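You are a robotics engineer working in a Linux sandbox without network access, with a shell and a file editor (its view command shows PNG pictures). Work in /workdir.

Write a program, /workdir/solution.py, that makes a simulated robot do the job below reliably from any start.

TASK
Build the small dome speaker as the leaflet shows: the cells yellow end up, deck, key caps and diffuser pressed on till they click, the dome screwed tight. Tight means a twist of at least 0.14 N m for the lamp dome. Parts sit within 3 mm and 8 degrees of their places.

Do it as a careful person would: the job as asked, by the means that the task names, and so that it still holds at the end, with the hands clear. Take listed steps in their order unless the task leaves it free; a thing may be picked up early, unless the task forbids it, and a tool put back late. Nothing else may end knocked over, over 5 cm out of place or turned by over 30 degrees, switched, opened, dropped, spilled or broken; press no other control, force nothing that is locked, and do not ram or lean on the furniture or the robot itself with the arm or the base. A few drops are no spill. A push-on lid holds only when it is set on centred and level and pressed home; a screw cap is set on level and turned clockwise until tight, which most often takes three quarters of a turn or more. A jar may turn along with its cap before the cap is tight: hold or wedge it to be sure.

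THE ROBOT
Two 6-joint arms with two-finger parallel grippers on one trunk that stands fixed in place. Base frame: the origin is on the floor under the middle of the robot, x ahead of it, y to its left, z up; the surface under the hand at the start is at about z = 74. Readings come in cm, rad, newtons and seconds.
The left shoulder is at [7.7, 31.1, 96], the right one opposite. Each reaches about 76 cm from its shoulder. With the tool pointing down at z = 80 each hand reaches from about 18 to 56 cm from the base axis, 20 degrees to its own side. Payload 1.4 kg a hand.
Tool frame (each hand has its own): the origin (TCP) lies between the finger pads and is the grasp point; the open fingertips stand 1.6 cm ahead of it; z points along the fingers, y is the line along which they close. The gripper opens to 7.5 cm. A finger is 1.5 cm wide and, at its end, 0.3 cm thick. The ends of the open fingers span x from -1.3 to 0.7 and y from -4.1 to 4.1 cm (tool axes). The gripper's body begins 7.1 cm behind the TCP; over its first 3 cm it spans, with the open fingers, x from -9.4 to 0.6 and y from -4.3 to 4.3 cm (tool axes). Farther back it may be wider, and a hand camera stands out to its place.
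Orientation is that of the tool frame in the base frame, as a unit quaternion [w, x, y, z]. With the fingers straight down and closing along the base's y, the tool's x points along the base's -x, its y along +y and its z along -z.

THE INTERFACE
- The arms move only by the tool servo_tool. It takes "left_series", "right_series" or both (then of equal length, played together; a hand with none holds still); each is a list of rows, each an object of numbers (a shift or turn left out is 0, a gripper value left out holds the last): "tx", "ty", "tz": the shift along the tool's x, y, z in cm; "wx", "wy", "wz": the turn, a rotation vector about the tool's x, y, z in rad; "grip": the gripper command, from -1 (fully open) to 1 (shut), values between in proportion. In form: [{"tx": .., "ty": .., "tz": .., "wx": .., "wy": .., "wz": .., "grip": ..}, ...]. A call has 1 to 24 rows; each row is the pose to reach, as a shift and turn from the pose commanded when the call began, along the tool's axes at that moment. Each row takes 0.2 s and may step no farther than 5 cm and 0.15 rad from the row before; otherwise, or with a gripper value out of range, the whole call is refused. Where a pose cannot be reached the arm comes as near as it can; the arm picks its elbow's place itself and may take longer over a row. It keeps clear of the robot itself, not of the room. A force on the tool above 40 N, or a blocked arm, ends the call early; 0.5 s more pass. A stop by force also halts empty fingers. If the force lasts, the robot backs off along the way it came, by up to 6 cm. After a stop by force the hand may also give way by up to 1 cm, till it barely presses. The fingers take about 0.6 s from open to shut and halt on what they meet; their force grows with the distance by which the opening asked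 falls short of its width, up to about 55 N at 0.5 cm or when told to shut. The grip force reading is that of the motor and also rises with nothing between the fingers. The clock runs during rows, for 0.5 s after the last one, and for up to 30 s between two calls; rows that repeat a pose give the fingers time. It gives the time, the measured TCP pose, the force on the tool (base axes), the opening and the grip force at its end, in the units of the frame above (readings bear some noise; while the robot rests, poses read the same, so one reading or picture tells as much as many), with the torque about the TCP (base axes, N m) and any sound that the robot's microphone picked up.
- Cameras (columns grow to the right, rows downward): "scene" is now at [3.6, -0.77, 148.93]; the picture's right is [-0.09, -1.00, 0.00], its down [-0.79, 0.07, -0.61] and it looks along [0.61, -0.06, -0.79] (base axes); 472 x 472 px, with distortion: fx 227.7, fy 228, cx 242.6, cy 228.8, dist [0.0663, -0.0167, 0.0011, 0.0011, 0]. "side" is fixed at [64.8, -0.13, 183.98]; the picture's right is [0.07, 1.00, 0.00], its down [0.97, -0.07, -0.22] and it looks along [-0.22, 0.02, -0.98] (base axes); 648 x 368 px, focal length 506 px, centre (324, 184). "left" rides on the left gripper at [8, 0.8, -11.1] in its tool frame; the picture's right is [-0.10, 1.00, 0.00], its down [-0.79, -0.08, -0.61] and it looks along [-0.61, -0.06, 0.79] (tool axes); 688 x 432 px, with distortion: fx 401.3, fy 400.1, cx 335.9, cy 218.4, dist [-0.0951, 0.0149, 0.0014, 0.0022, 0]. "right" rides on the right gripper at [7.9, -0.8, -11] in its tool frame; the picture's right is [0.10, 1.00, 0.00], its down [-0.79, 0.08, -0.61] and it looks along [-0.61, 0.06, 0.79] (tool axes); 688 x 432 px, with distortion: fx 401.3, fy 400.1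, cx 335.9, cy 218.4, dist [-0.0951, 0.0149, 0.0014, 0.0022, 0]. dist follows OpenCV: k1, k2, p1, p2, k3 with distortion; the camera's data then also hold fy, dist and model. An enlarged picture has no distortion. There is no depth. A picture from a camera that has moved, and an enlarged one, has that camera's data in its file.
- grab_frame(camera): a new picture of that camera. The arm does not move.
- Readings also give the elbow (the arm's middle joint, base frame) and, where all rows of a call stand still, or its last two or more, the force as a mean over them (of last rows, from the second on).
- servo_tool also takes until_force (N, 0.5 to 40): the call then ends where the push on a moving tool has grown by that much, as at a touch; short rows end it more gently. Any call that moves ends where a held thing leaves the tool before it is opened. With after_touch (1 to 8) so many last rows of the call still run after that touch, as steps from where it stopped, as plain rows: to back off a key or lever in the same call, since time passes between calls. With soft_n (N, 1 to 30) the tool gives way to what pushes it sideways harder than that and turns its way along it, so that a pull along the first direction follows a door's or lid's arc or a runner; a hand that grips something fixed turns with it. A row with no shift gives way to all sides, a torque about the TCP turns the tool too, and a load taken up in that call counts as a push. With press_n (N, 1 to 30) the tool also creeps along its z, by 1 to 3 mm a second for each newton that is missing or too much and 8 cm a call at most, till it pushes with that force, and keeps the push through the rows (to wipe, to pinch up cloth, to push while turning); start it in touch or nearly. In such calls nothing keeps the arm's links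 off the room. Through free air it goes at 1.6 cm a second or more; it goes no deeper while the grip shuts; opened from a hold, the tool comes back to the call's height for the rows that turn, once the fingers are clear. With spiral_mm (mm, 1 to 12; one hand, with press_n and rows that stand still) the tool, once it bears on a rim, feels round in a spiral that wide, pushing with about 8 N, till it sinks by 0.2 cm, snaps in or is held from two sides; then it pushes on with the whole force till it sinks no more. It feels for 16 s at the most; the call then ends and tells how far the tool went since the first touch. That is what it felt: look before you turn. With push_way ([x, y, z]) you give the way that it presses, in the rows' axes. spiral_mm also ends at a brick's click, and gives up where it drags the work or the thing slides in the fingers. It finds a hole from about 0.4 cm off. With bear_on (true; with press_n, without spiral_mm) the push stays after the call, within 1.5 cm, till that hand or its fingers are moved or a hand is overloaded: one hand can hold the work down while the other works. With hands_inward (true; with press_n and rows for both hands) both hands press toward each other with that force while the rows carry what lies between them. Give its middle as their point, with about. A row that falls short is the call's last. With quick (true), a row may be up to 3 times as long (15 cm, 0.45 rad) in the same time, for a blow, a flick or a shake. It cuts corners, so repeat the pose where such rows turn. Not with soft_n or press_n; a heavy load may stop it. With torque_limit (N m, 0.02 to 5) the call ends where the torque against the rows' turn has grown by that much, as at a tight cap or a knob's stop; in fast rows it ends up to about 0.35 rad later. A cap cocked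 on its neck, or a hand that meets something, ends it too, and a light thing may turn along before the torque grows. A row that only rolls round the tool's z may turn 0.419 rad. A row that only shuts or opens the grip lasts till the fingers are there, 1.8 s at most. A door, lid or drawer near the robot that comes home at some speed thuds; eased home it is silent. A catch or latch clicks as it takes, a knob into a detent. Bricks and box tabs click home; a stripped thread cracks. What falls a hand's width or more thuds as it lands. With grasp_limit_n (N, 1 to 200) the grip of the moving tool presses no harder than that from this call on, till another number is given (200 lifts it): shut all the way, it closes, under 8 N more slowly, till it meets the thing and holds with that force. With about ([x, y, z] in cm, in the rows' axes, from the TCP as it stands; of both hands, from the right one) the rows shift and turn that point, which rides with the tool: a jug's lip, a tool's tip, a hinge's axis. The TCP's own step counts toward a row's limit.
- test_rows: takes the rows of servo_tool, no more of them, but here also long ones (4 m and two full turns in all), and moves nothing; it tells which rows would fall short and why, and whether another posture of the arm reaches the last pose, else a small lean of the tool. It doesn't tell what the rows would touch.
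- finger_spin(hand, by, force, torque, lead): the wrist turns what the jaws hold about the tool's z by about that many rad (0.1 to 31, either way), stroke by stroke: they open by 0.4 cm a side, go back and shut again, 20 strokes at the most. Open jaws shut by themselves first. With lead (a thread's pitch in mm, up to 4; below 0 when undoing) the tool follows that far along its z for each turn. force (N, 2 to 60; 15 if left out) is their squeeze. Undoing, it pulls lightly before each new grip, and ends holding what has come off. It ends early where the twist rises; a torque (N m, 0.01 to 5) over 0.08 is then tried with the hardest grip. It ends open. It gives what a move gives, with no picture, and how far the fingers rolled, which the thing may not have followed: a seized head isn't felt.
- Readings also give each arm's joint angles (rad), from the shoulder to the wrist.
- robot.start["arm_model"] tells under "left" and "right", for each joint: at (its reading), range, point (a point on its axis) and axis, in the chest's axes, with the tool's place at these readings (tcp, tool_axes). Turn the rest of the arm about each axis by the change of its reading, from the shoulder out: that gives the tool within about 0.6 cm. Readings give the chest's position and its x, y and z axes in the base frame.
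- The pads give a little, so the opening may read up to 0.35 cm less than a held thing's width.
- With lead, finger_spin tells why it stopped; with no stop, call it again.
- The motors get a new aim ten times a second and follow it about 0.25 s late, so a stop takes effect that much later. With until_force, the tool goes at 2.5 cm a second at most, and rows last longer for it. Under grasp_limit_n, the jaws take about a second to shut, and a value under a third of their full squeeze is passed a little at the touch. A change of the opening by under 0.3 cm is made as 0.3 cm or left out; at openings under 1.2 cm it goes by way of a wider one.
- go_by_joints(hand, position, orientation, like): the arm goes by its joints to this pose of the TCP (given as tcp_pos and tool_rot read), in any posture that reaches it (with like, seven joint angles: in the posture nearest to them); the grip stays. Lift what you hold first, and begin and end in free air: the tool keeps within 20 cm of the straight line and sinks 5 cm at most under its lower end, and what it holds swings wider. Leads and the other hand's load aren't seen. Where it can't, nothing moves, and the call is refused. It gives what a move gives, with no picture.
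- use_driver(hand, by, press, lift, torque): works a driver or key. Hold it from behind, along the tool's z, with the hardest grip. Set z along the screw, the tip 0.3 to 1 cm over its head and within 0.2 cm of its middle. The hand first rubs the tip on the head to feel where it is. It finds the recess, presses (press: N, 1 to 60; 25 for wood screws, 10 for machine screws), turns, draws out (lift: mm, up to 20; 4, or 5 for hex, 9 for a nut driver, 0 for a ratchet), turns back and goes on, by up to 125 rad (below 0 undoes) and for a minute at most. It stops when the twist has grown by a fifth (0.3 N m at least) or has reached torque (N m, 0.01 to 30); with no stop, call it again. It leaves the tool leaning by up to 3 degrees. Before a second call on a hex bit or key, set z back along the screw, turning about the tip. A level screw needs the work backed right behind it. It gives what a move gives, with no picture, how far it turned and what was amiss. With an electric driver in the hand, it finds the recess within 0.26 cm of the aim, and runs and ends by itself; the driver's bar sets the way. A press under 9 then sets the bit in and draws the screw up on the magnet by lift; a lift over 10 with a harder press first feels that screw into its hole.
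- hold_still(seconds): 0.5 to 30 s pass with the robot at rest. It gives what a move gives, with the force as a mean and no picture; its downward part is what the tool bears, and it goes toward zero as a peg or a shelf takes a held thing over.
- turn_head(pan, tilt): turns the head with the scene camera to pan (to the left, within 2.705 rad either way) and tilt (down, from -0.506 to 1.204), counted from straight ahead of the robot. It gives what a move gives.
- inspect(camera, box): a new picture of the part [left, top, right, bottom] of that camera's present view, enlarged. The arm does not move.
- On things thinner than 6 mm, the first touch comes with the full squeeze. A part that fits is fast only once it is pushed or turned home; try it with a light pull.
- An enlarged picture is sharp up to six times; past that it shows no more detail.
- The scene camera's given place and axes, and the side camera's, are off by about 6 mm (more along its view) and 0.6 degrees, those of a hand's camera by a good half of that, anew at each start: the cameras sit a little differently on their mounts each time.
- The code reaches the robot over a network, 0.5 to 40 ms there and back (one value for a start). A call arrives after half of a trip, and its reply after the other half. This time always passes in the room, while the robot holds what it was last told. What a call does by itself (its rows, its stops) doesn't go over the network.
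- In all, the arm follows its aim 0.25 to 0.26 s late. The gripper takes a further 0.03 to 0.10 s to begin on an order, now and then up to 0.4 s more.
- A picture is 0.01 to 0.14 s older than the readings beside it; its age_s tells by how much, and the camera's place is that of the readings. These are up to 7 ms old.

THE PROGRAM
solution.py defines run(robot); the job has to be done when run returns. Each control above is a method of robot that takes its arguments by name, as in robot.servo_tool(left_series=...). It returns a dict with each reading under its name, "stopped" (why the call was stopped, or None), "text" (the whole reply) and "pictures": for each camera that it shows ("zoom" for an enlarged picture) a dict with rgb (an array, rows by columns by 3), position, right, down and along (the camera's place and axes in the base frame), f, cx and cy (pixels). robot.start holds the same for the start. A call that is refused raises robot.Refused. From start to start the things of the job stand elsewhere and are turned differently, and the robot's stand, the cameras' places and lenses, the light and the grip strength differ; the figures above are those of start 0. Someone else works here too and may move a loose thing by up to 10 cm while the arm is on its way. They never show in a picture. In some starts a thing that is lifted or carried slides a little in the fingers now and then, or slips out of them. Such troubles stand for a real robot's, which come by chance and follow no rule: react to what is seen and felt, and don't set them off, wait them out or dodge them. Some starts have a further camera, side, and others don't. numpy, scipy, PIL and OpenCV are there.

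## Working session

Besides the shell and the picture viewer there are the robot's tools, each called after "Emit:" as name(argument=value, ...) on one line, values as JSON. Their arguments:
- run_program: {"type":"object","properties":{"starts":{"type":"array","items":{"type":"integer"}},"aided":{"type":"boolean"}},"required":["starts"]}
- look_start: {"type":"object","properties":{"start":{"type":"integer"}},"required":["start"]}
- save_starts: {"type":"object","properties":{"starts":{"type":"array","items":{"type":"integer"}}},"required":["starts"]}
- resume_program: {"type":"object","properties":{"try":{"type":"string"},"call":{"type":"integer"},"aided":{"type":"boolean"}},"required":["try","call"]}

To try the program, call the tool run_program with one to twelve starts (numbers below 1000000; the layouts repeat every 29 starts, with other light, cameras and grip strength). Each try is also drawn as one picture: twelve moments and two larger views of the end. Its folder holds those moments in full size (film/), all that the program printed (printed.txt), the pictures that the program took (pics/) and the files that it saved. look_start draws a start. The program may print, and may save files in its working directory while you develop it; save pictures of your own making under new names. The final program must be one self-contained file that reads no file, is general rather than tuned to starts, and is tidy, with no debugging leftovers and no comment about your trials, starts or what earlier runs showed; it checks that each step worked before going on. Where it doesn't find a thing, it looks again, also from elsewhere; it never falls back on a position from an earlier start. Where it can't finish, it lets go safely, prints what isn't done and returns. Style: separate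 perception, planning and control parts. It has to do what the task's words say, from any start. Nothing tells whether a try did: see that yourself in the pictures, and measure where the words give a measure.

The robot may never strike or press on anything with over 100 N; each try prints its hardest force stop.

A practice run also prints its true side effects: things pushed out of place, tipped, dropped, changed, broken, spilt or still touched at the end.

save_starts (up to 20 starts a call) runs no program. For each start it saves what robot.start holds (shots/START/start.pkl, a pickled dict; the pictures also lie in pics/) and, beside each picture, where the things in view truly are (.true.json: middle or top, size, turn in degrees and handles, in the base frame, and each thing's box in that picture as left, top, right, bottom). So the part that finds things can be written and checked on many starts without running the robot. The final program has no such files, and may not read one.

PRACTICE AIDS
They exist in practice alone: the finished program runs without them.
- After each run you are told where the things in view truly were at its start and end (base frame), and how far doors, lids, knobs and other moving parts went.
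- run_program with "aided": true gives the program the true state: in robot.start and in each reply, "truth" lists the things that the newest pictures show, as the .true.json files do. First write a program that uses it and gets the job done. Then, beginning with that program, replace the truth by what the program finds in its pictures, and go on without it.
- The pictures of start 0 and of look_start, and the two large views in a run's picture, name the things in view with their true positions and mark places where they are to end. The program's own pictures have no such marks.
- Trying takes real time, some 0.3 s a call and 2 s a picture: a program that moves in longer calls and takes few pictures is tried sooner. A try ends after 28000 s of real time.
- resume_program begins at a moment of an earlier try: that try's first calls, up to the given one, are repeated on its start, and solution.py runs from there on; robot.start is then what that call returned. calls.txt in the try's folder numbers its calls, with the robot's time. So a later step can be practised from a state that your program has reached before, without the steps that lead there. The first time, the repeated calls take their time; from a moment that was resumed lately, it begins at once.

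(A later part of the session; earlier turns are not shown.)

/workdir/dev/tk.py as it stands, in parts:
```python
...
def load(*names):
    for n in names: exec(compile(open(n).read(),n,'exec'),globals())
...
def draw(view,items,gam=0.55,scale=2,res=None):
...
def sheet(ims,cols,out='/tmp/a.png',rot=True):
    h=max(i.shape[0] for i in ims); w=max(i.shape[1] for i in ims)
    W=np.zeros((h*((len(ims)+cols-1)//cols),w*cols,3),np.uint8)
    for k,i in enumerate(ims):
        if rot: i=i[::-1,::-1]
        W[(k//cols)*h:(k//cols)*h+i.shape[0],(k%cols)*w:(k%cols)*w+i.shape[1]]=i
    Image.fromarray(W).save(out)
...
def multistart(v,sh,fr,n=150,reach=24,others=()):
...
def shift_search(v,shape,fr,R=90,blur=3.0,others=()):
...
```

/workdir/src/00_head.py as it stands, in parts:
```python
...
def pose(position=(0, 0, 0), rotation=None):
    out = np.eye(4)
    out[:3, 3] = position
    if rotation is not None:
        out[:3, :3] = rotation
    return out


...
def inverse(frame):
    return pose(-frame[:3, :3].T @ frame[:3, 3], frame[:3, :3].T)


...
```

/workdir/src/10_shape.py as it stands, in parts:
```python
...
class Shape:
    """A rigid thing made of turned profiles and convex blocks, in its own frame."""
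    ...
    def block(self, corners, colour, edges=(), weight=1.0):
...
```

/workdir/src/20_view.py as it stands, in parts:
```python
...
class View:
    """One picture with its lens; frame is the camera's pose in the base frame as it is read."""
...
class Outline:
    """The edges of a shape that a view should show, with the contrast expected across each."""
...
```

```bash
cd /workdir/dev; cat > fing.py <<'E'
from tk import *
from scipy.spatial import cKDTree
from scipy.optimize import least_squares
def finger(d,gap):
    s=Shape()
    L=[(1.6,d['a0'],d['b0'],d['i0'],d['o0'],d['o0']),(d['z1'],d['a1'],d['b1'],d['i1'],d['o1'],d['p1']),(d['z2'],d['a2'],d['b2'],d['i2'],d['o2'],d['p2'])]
    for sg in(-1,1):
        for k in range(2):
            c=[]
            for z,a,b,i,o,p in L[k:k+2]:
                c+=[(b,sg*(gap/2+i),z),(b,sg*(gap/2+o),z),(a,sg*(gap/2+p),z),(a,sg*(gap/2+i),z)]
            s.block(c,'finger',[(j,j+4) for j in range(4)]+([(j,(j+1)%4) for j in range(4)] if k==0 else []))
    return s
d0=dict(a0=-.45,b0=.6,i0=0,o0=.2,z1=-.7,a1=-2.6,b1=.65,i1=0.02,o1=.75,p1=0.7,z2=-4.0,a2=-5.7,b2=.65,i2=0.25,o2=2.3,p2=2.0)
log=pickle.load(open('../runs/007_start0/log.pkl','rb'))
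obs=[]
for k,e in enumerate(log):
    if e['name'] in('hand','finger') and e['side']!='scene':
        v=View(e['zoom']); T=pose(e['p']['left'],e['R']['left']); obs.append([v,inverse(v.frame)@T,e['gap']['left']]); print(k,e['name'],v.focal,e['gap']['left'])
ims=[]
for o in obs:
    v,fr,g=o; sh=finger(d0,g); fr=shift_search(v,sh,fr,R=150); fr,sc=multistart(v,sh,fr); o[1]=fr
    ims.append(draw(v,[(Outline(v,sh,fr),fr)],scale=1.0))
sheet([ims[i] for i in (0,1,4,5,6,8,9,11,13)],3)
pickle.dump([(o[0].__dict__|{'_blurred':{}},o[1],o[2]) for o in obs],open('/tmp/fobs.pkl','wb'))
E
python3 fing.py
```

```text
4 hand [696.9 696.9] 7.5
5 hand [2684.8 2684.8] 7.5
6 hand [697.5 697.5] 0.0
7 hand [2686.1 2686.1] 0.0
8 hand [700.7 700.7] 0.0
9 hand [2693.7 2693.7] 0.0
10 hand [700. 700.] 7.49
11 hand [2693.7 2693.7] 7.49
12 hand [699.8 699.8] 3.79
13 hand [2693.7 2693.7] 3.79
15 finger [764.3 764.3] 0.0
16 finger [764.8 764.8] 1.5
17 finger [764.8 764.8] 3.7
18 finger [764.5 764.5] 7.5
```

View /tmp/a.png

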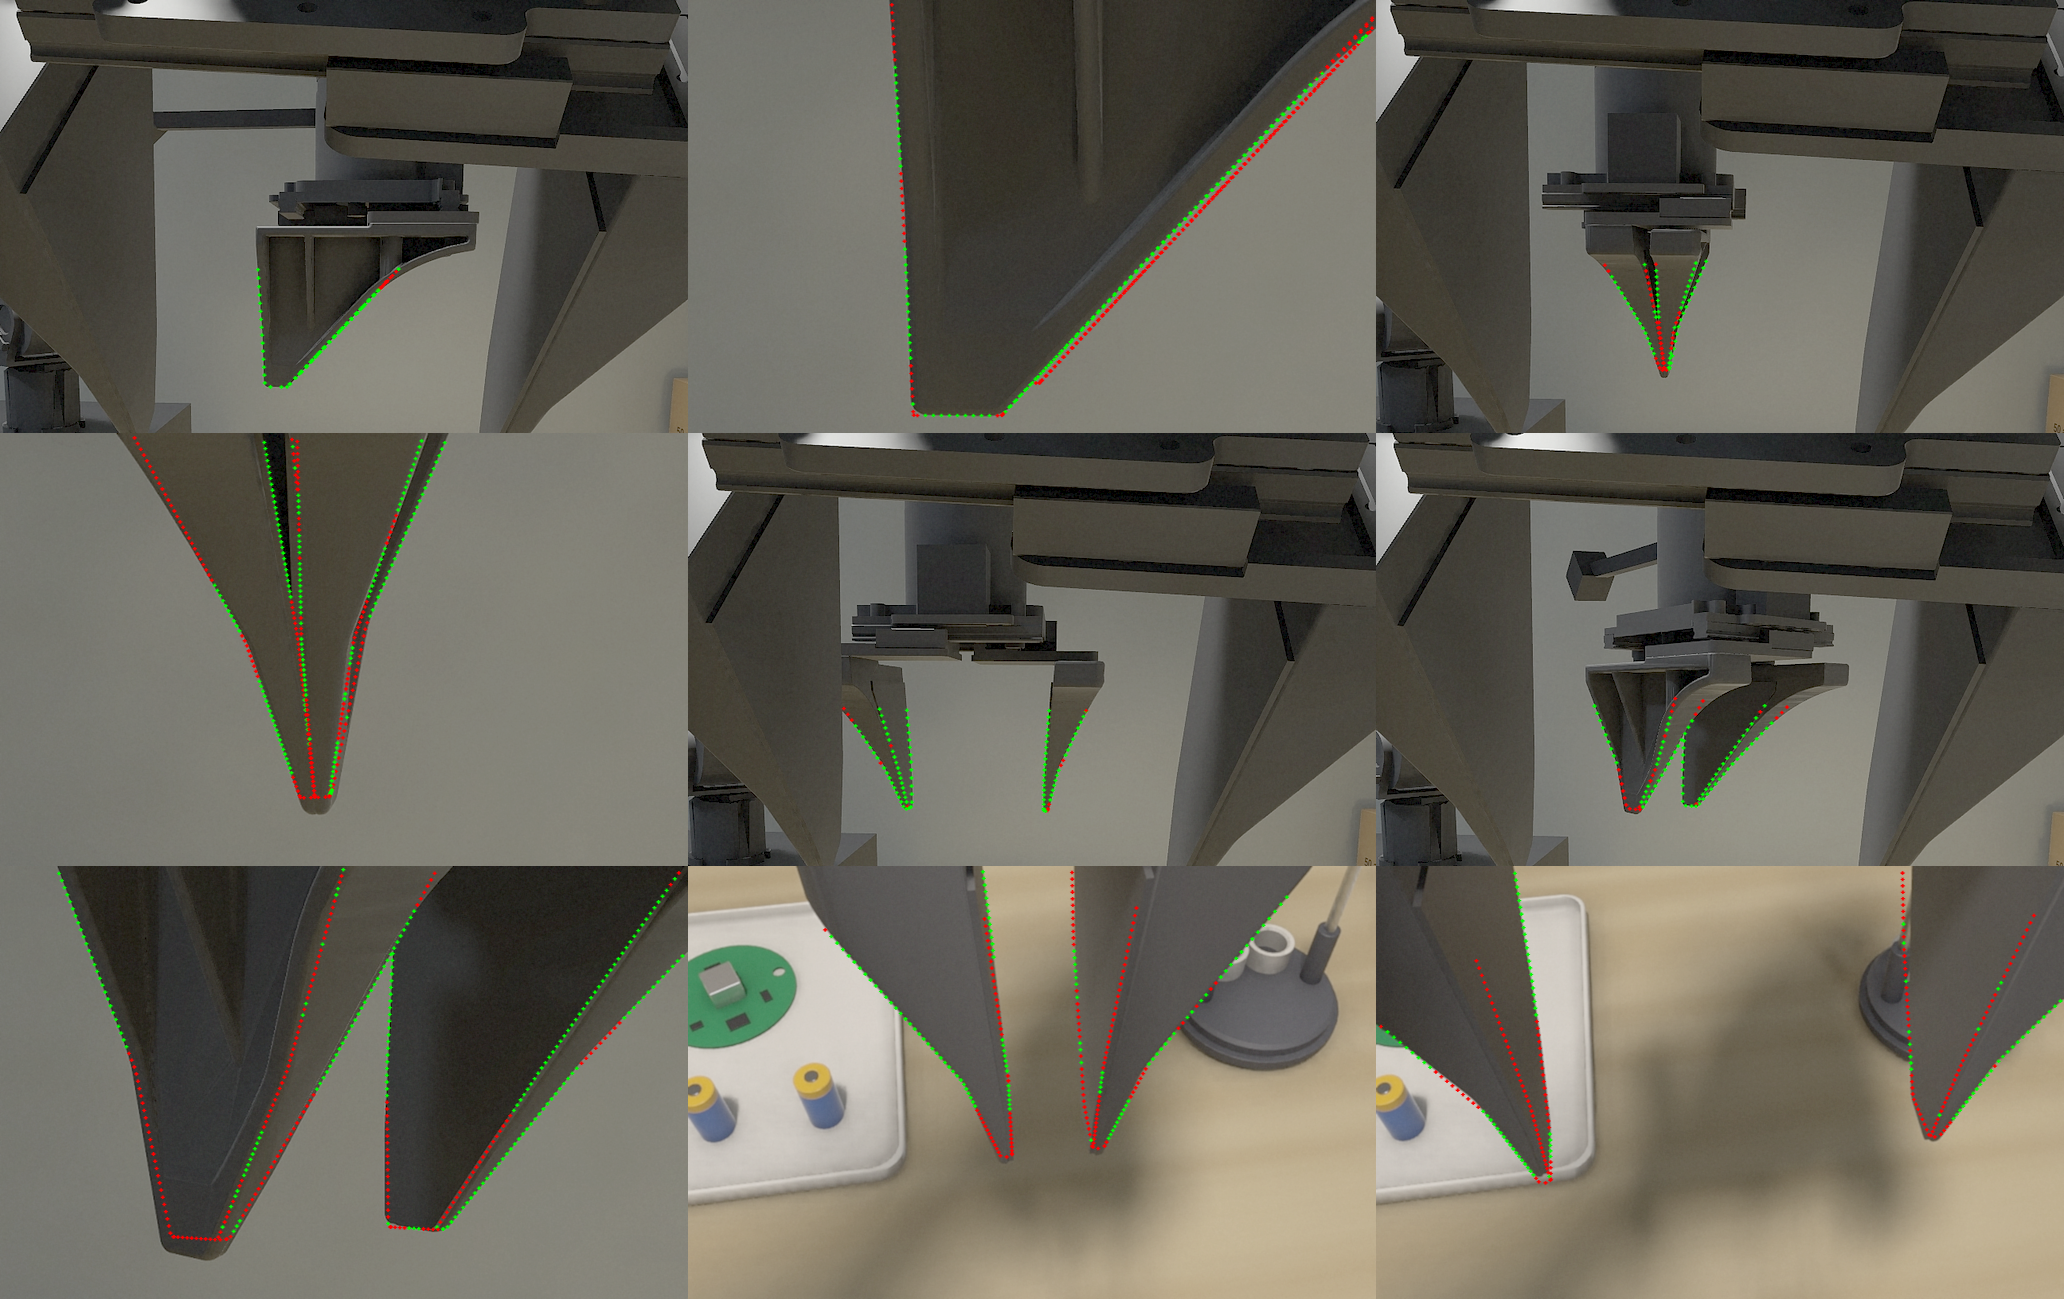

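```bash
cd /workdir; ls -la . src dev runs; cat src/00_head.py src/10_shape.py
```

```text
.:
total 40
drwxr-xr-x  8 agent agent 4096 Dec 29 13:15 .
drwxr-xr-x 22 root  root  4096 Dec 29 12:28 ..
drwxr-xr-x  2 agent agent 4096 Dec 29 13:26 dev
drwxr-xr-x  2 agent agent 4096 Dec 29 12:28 pics
drwxr-xr-x 11 agent agent 4096 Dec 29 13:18 runs
drwxr-xr-x 22 agent agent 4096 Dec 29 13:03 shots
-rw-r--r--  1 agent agent 5897 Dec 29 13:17 solution.py
drwxr-xr-x  2 agent agent 4096 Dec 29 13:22 src
drwxr-xr-x  3 agent agent 4096 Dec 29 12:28 start0

dev:
total 232
drwxr-xr-x 2 agent agent   4096 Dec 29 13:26 .
drwxr-xr-x 8 agent agent   4096 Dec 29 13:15 ..
-rw-r--r-- 1 agent agent   2230 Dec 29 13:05 base.py
-rw-r--r-- 1 agent agent 188436 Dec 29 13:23 cal1.pkl
-rw-r--r-- 1 agent agent   1001 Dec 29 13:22 cal1.py
-rw-r--r-- 1 agent agent   1686 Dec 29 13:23 cal2.py
-rw-r--r-- 1 agent agent   6847 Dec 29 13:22 dims.py
-rw-r--r-- 1 agent agent   1366 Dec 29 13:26 fing.py
-rw-r--r-- 1 agent agent   1852 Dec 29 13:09 kin.py
-rw-r--r-- 1 agent agent   1016 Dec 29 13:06 mont.py
-rw-r--r-- 1 agent agent   2573 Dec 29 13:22 tk.py

runs:
total 44
drwxr-xr-x 11 agent agent 4096 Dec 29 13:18 .
drwxr-xr-x  8 agent agent 4096 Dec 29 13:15 ..
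drwxr-xr-x  4 agent agent 4096 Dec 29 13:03 002_start0
drwxr-xr-x  4 agent agent 4096 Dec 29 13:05 003_start7
drwxr-xr-x  4 agent agent 4096 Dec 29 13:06 004_start7
drwxr-xr-x  4 agent agent 4096 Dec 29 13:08 005_start7
drwxr-xr-x  4 agent agent 4096 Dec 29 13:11 006_start0
drwxr-xr-x  4 agent agent 4096 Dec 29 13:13 007_start0
drwxr-xr-x  4 agent agent 4096 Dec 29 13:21 008_start14
drwxr-xr-x  4 agent agent 4096 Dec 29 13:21 008_start18
drwxr-xr-x  4 agent agent 4096 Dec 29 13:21 008_start2

src:
total 36
drwxr-xr-x 2 agent agent 4096 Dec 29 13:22 .
drwxr-xr-x 8 agent agent 4096 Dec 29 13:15 ..
-rw-r--r-- 1 agent agent 2242 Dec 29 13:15 00_head.py
-rw-r--r-- 1 agent agent 7580 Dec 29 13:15 10_shape.py
-rw-r--r-- 1 agent agent 4063 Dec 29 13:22 15_parts.py
-rw-r--r-- 1 agent agent 9070 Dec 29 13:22 20_view.py
"""Builds the small dome speaker of the leaflet with two arms.

The file has five parts: geometry helpers, the shapes of the parts, perception,
motion planning and arm control, and the assembly itself.
Lengths are in cm, angles in rad, poses are 4 x 4 matrices.
"""
import cv2
import numpy as np
from scipy.spatial import ConvexHull
from scipy.spatial.transform import Rotation

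DEG = np.pi / 180


# ======================================================================
# Geometry helpers
# ======================================================================

def rot(vector):
    return Rotation.from_rotvec(np.asarray(vector, float)).as_matrix()


def rotvec(matrix):
    return Rotation.from_matrix(matrix).as_rotvec()


def pose(position=(0, 0, 0), rotation=None):
    out = np.eye(4)
    out[:3, 3] = position
    if rotation is not None:
        out[:3, :3] = rotation
    return out


def upright(x, y, z, yaw=0.0):
    return pose((x, y, z), rot((0, 0, yaw)))


def inverse(frame):
    return pose(-frame[:3, :3].T @ frame[:3, 3], frame[:3, :3].T)


def apply(frame, points):
    return np.asarray(points, float) @ frame[:3, :3].T + frame[:3, 3]


def shifted(frame, shift):
    """The frame moved along the axes of its parent."""
    return pose(frame[:3, 3] + shift, frame[:3, :3])


def nudged(frame, step):
    """The frame shifted (step[:3]) and turned (step[3:]) along its own axes."""
    return frame @ pose(step[:3], rot(step[3:]))


def difference(frame, other):
    """The step that nudges frame into other."""
    between = inverse(frame) @ other
    return np.r_[between[:3, 3], rotvec(between[:3, :3])]


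def unit(vectors):
    vectors = np.asarray(vectors, float)
    return vectors / (np.linalg.norm(vectors, axis=-1, keepdims=True) + 1e-12)


def wrap(angle):
    return (angle + np.pi) % (2 * np.pi) - np.pi


def yaw_of(frame):
    return float(np.arctan2(frame[1, 0] - frame[0, 1], frame[0, 0] + frame[1, 1]))


def lean_of(frame):
    return float(np.arccos(np.clip(frame[2, 2], -1, 1)))


def turn_between(a, b):
    """The shortest rotation that takes direction a to direction b."""
    a, b = unit(a), unit(b)
    axis = np.cross(a, b)
    return rot(unit(axis) * np.arctan2(np.linalg.norm(axis), a @ b))


# ======================================================================
# Shapes
# ======================================================================

# Rough looks of the materials (RGB); "any" is a surface of unknown look.
COLOURS = {
    "any": (128, 128, 128), "dark": (48, 50, 58), "black": (24, 24, 26), "slate": (72, 75, 88),
    "white": (190, 188, 180), "steel": (150, 145, 130), "zinc": (105, 100, 85),
    "green": (25, 105, 58), "blue": (35, 70, 140), "yellow": (175, 135, 25),
    "orange": (150, 75, 20), "red": (150, 30, 25), "purple": (95, 70, 140),
    "cyan": (30, 140, 160), "lime": (45, 165, 75), "pink": (170, 55, 135),
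    "finger": (45, 43, 42), "ground": (150, 140, 120),
}
COLOUR_ID = {name: index for index, name in enumerate(COLOURS)}
UNKNOWN, GROUND = COLOUR_ID["any"], COLOUR_ID["ground"]


class Shape:
    """A rigid thing made of turned profiles and convex blocks, in its own frame."""

    def __init__(self):
        self.cones = []    # cx, cy, r0, z0, r1, z1, colour, drilled, weight
        self.rings = []    # cx, cy, r, z, outward r, outward z, weight
        self.blocks = []   # (planes, colour)
        self.lines = []    # (start, end, outward direction, weight)
        self.holes = []    # cx, cy, r

    def turned(self, profile, at=(0, 0), drilled=False, weight=1.0):
        """Adds a body of revolution.

        The profile lists (r, z, colour up to the next point[, weight of the edge]) and
        runs outward along the bottom, up the outside and inward along the top.
        """
        points = np.array([p[:2] for p in profile], float)
        steps = np.diff(points, axis=0)
        normals = unit(np.c_[steps[:, 1], -steps[:, 0]])
        for i in range(len(steps)):
            self.cones.append((*at, *points[i], *points[i + 1], COLOUR_ID[profile[i][2]], drilled, weight))
        for i, (r, z) in enumerate(points):
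            outward = unit(normals[max(i - 1, 0)] + normals[min(i, len(steps) - 1)])
            ring_weight = weight * (profile[i][3] if len(profile[i]) > 3 else 1.0)
            if r > 0 and ring_weight > 0:
                self.rings.append((*at, r, z, *outward, ring_weight))
        return self

    def hole(self, at, radius, bottom, top, colour):
        self.holes.append((*at, radius))
        return self.turned([(radius, top, colour), (radius, bottom, colour, 0.5)], at)

    def block(self, corners, colour, edges=(), weight=1.0):
        corners = np.asarray(corners, float)
        planes = np.unique(np.round(ConvexHull(corners).equations, 5), axis=0)
        self.blocks.append((planes, COLOUR_ID[colour]))
        for i, j in edges:
            middle = (corners[i] + corners[j]) / 2
            touching = np.abs(planes[:, :3] @ middle + planes[:, 3]) < 1e-3
            if touching.any():
                self.lines.append((corners[i], corners[j], unit(planes[touching, :3].sum(0)), weight))
        return self

    def box(self, at, half, bottom, top, colour, weight=1.0):
        corners = [(at[0] + sx * half[0], at[1] + sy * half[1], z)
                   for z in (top, bottom) for sx, sy in ((1, 1), (-1, 1), (-1, -1), (1, -1))]
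        edges = [(i, (i + 1) % 4) for i in range(4)]
        if top - bottom > 0.3:
            edges += [(i, i + 4) for i in range(4)] + [(i + 4, (i + 1) % 4 + 4) for i in range(4)]
        return self.block(corners, colour, edges, weight)

    def cast(self, eye, rays):
        """For rays eye + t * ray: the t of the first hit (inf for none) and the colour there."""
        best = np.full(len(rays), np.inf)
        colour = np.full(len(rays), GROUND)
        if self.cones:
            hits, colours = self._cast_cones(eye, rays)
            first = hits.argmin(1)
            best = hits[np.arange(len(rays)), first]
            colour = np.where(np.isfinite(best), colours[first], GROUND)
        for planes, block_colour in self.blocks:
            slope = rays @ planes[:, :3].T
            slope = np.where(np.abs(slope) < 1e-9, 1e-9, slope)
            t = -(planes[:, :3] @ eye + planes[:, 3]) / slope
            enter = np.where(slope < 0, t, -np.inf).max(1)
            leave = np.where(slope > 0, t, np.inf).min(1)
            hit = (enter < leave) & (enter > 0) & (enter < best)
            best = np.where(hit, enter, best)
            colour = np.where(hit, block_colour, colour)
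        return best, colour

    def _cast_cones(self, eye, rays):
        cx, cy, r0, z0, r1, z1, colours, drilled, _ = np.array(self.cones, float).T
        dx, dy, dz = (rays[:, i:i + 1] for i in range(3))
        ox, oy, flat = eye[0] - cx, eye[1] - cy, np.abs(z1 - z0) < 1e-6
        slope = (r1 - r0) / np.where(flat, 1.0, z1 - z0)
        radius = r0 + slope * (eye[2] - z0)
        a = dx * dx + dy * dy - (slope * dz) ** 2
        b = ox * dx + oy * dy - radius * slope * dz
        c = ox * ox + oy * oy - radius * radius
        hits = np.full(a.shape, np.inf)
        with np.errstate(invalid="ignore", divide="ignore"):
            root = np.sqrt(b * b - a * c)
            for sign in (-1, 1):
                t = np.where(flat, (z0 - eye[2]) / dz, (-b + sign * root) / a)
                z, r = eye[2] + t * dz, np.hypot(ox + t * dx, oy + t * dy)
                inside = np.where(flat, (r - r0) * (r - r1) <= 0, (z - z0) * (z - z1) <= 0) & (t > 0)
                for hx, hy, hr in self.holes:
                    inside &= (drilled == 0) | (np.hypot(eye[0] + t * dx - hx, eye[1] + t * dy - hy) > hr)
                hits = np.where(inside & (t < hits), t, hits)
        return hits, colours.astype(int)

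    def edges(self, eye, spacing):
        """Samples of all edges and outlines seen from eye, hidden ones included.

        Returns points, directions along the edge, outward directions, weights and edge numbers.
        """
        runs = []
        for cx, cy, r, z, out_r, out_z, weight in self.rings:
            count = int(np.clip(2 * np.pi * r / spacing, 10, 160))
            angle = np.arange(count) * 2 * np.pi / count
            c, s, one = np.cos(angle), np.sin(angle), np.ones(count)
            runs.append((np.c_[cx + r * c, cy + r * s, z * one], np.c_[-s, c, 0 * one],
                         np.c_[out_r * c, out_r * s, out_z * one], weight * one))
        for start, end, outward, weight in self.lines + self._outlines(eye):
            count = int(np.clip(np.linalg.norm(end - start) / spacing, 1, 60))
            share = (np.arange(count)[:, None] + 0.5) / count
            runs.append((start + share * (end - start), np.tile(unit(end - start), (count, 1)),
                         np.tile(outward, (count, 1)), np.full(count, weight)))
        numbers = np.concatenate([np.full(len(run[0]), i) for i, run in enumerate(runs)])
        return (*(np.concatenate(column) for column in zip(*runs)), numbers)

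    def _outlines(self, eye):
        lines = []
        for cx, cy, r0, z0, r1, z1, _, _, weight in self.cones:
            if z1 - z0 < 0.12 or weight == 0:
                continue
            out_r, out_z = unit((z1 - z0, r0 - r1))
            cosine = (r0 - out_z * (eye[2] - z0) / out_r) / (np.hypot(eye[0] - cx, eye[1] - cy) + 1e-9)
            if abs(cosine) >= 1:
                continue
            for sign in (-1, 1):
                angle = np.arctan2(eye[1] - cy, eye[0] - cx) + sign * np.arccos(cosine)
                c, s = np.cos(angle), np.sin(angle)
                lines.append((np.array([cx + r0 * c, cy + r0 * s, z0]), np.array([cx + r1 * c, cy + r1 * s, z1]),
                              np.array([out_r * c, out_r * s, out_z]), weight))
        return lines
```

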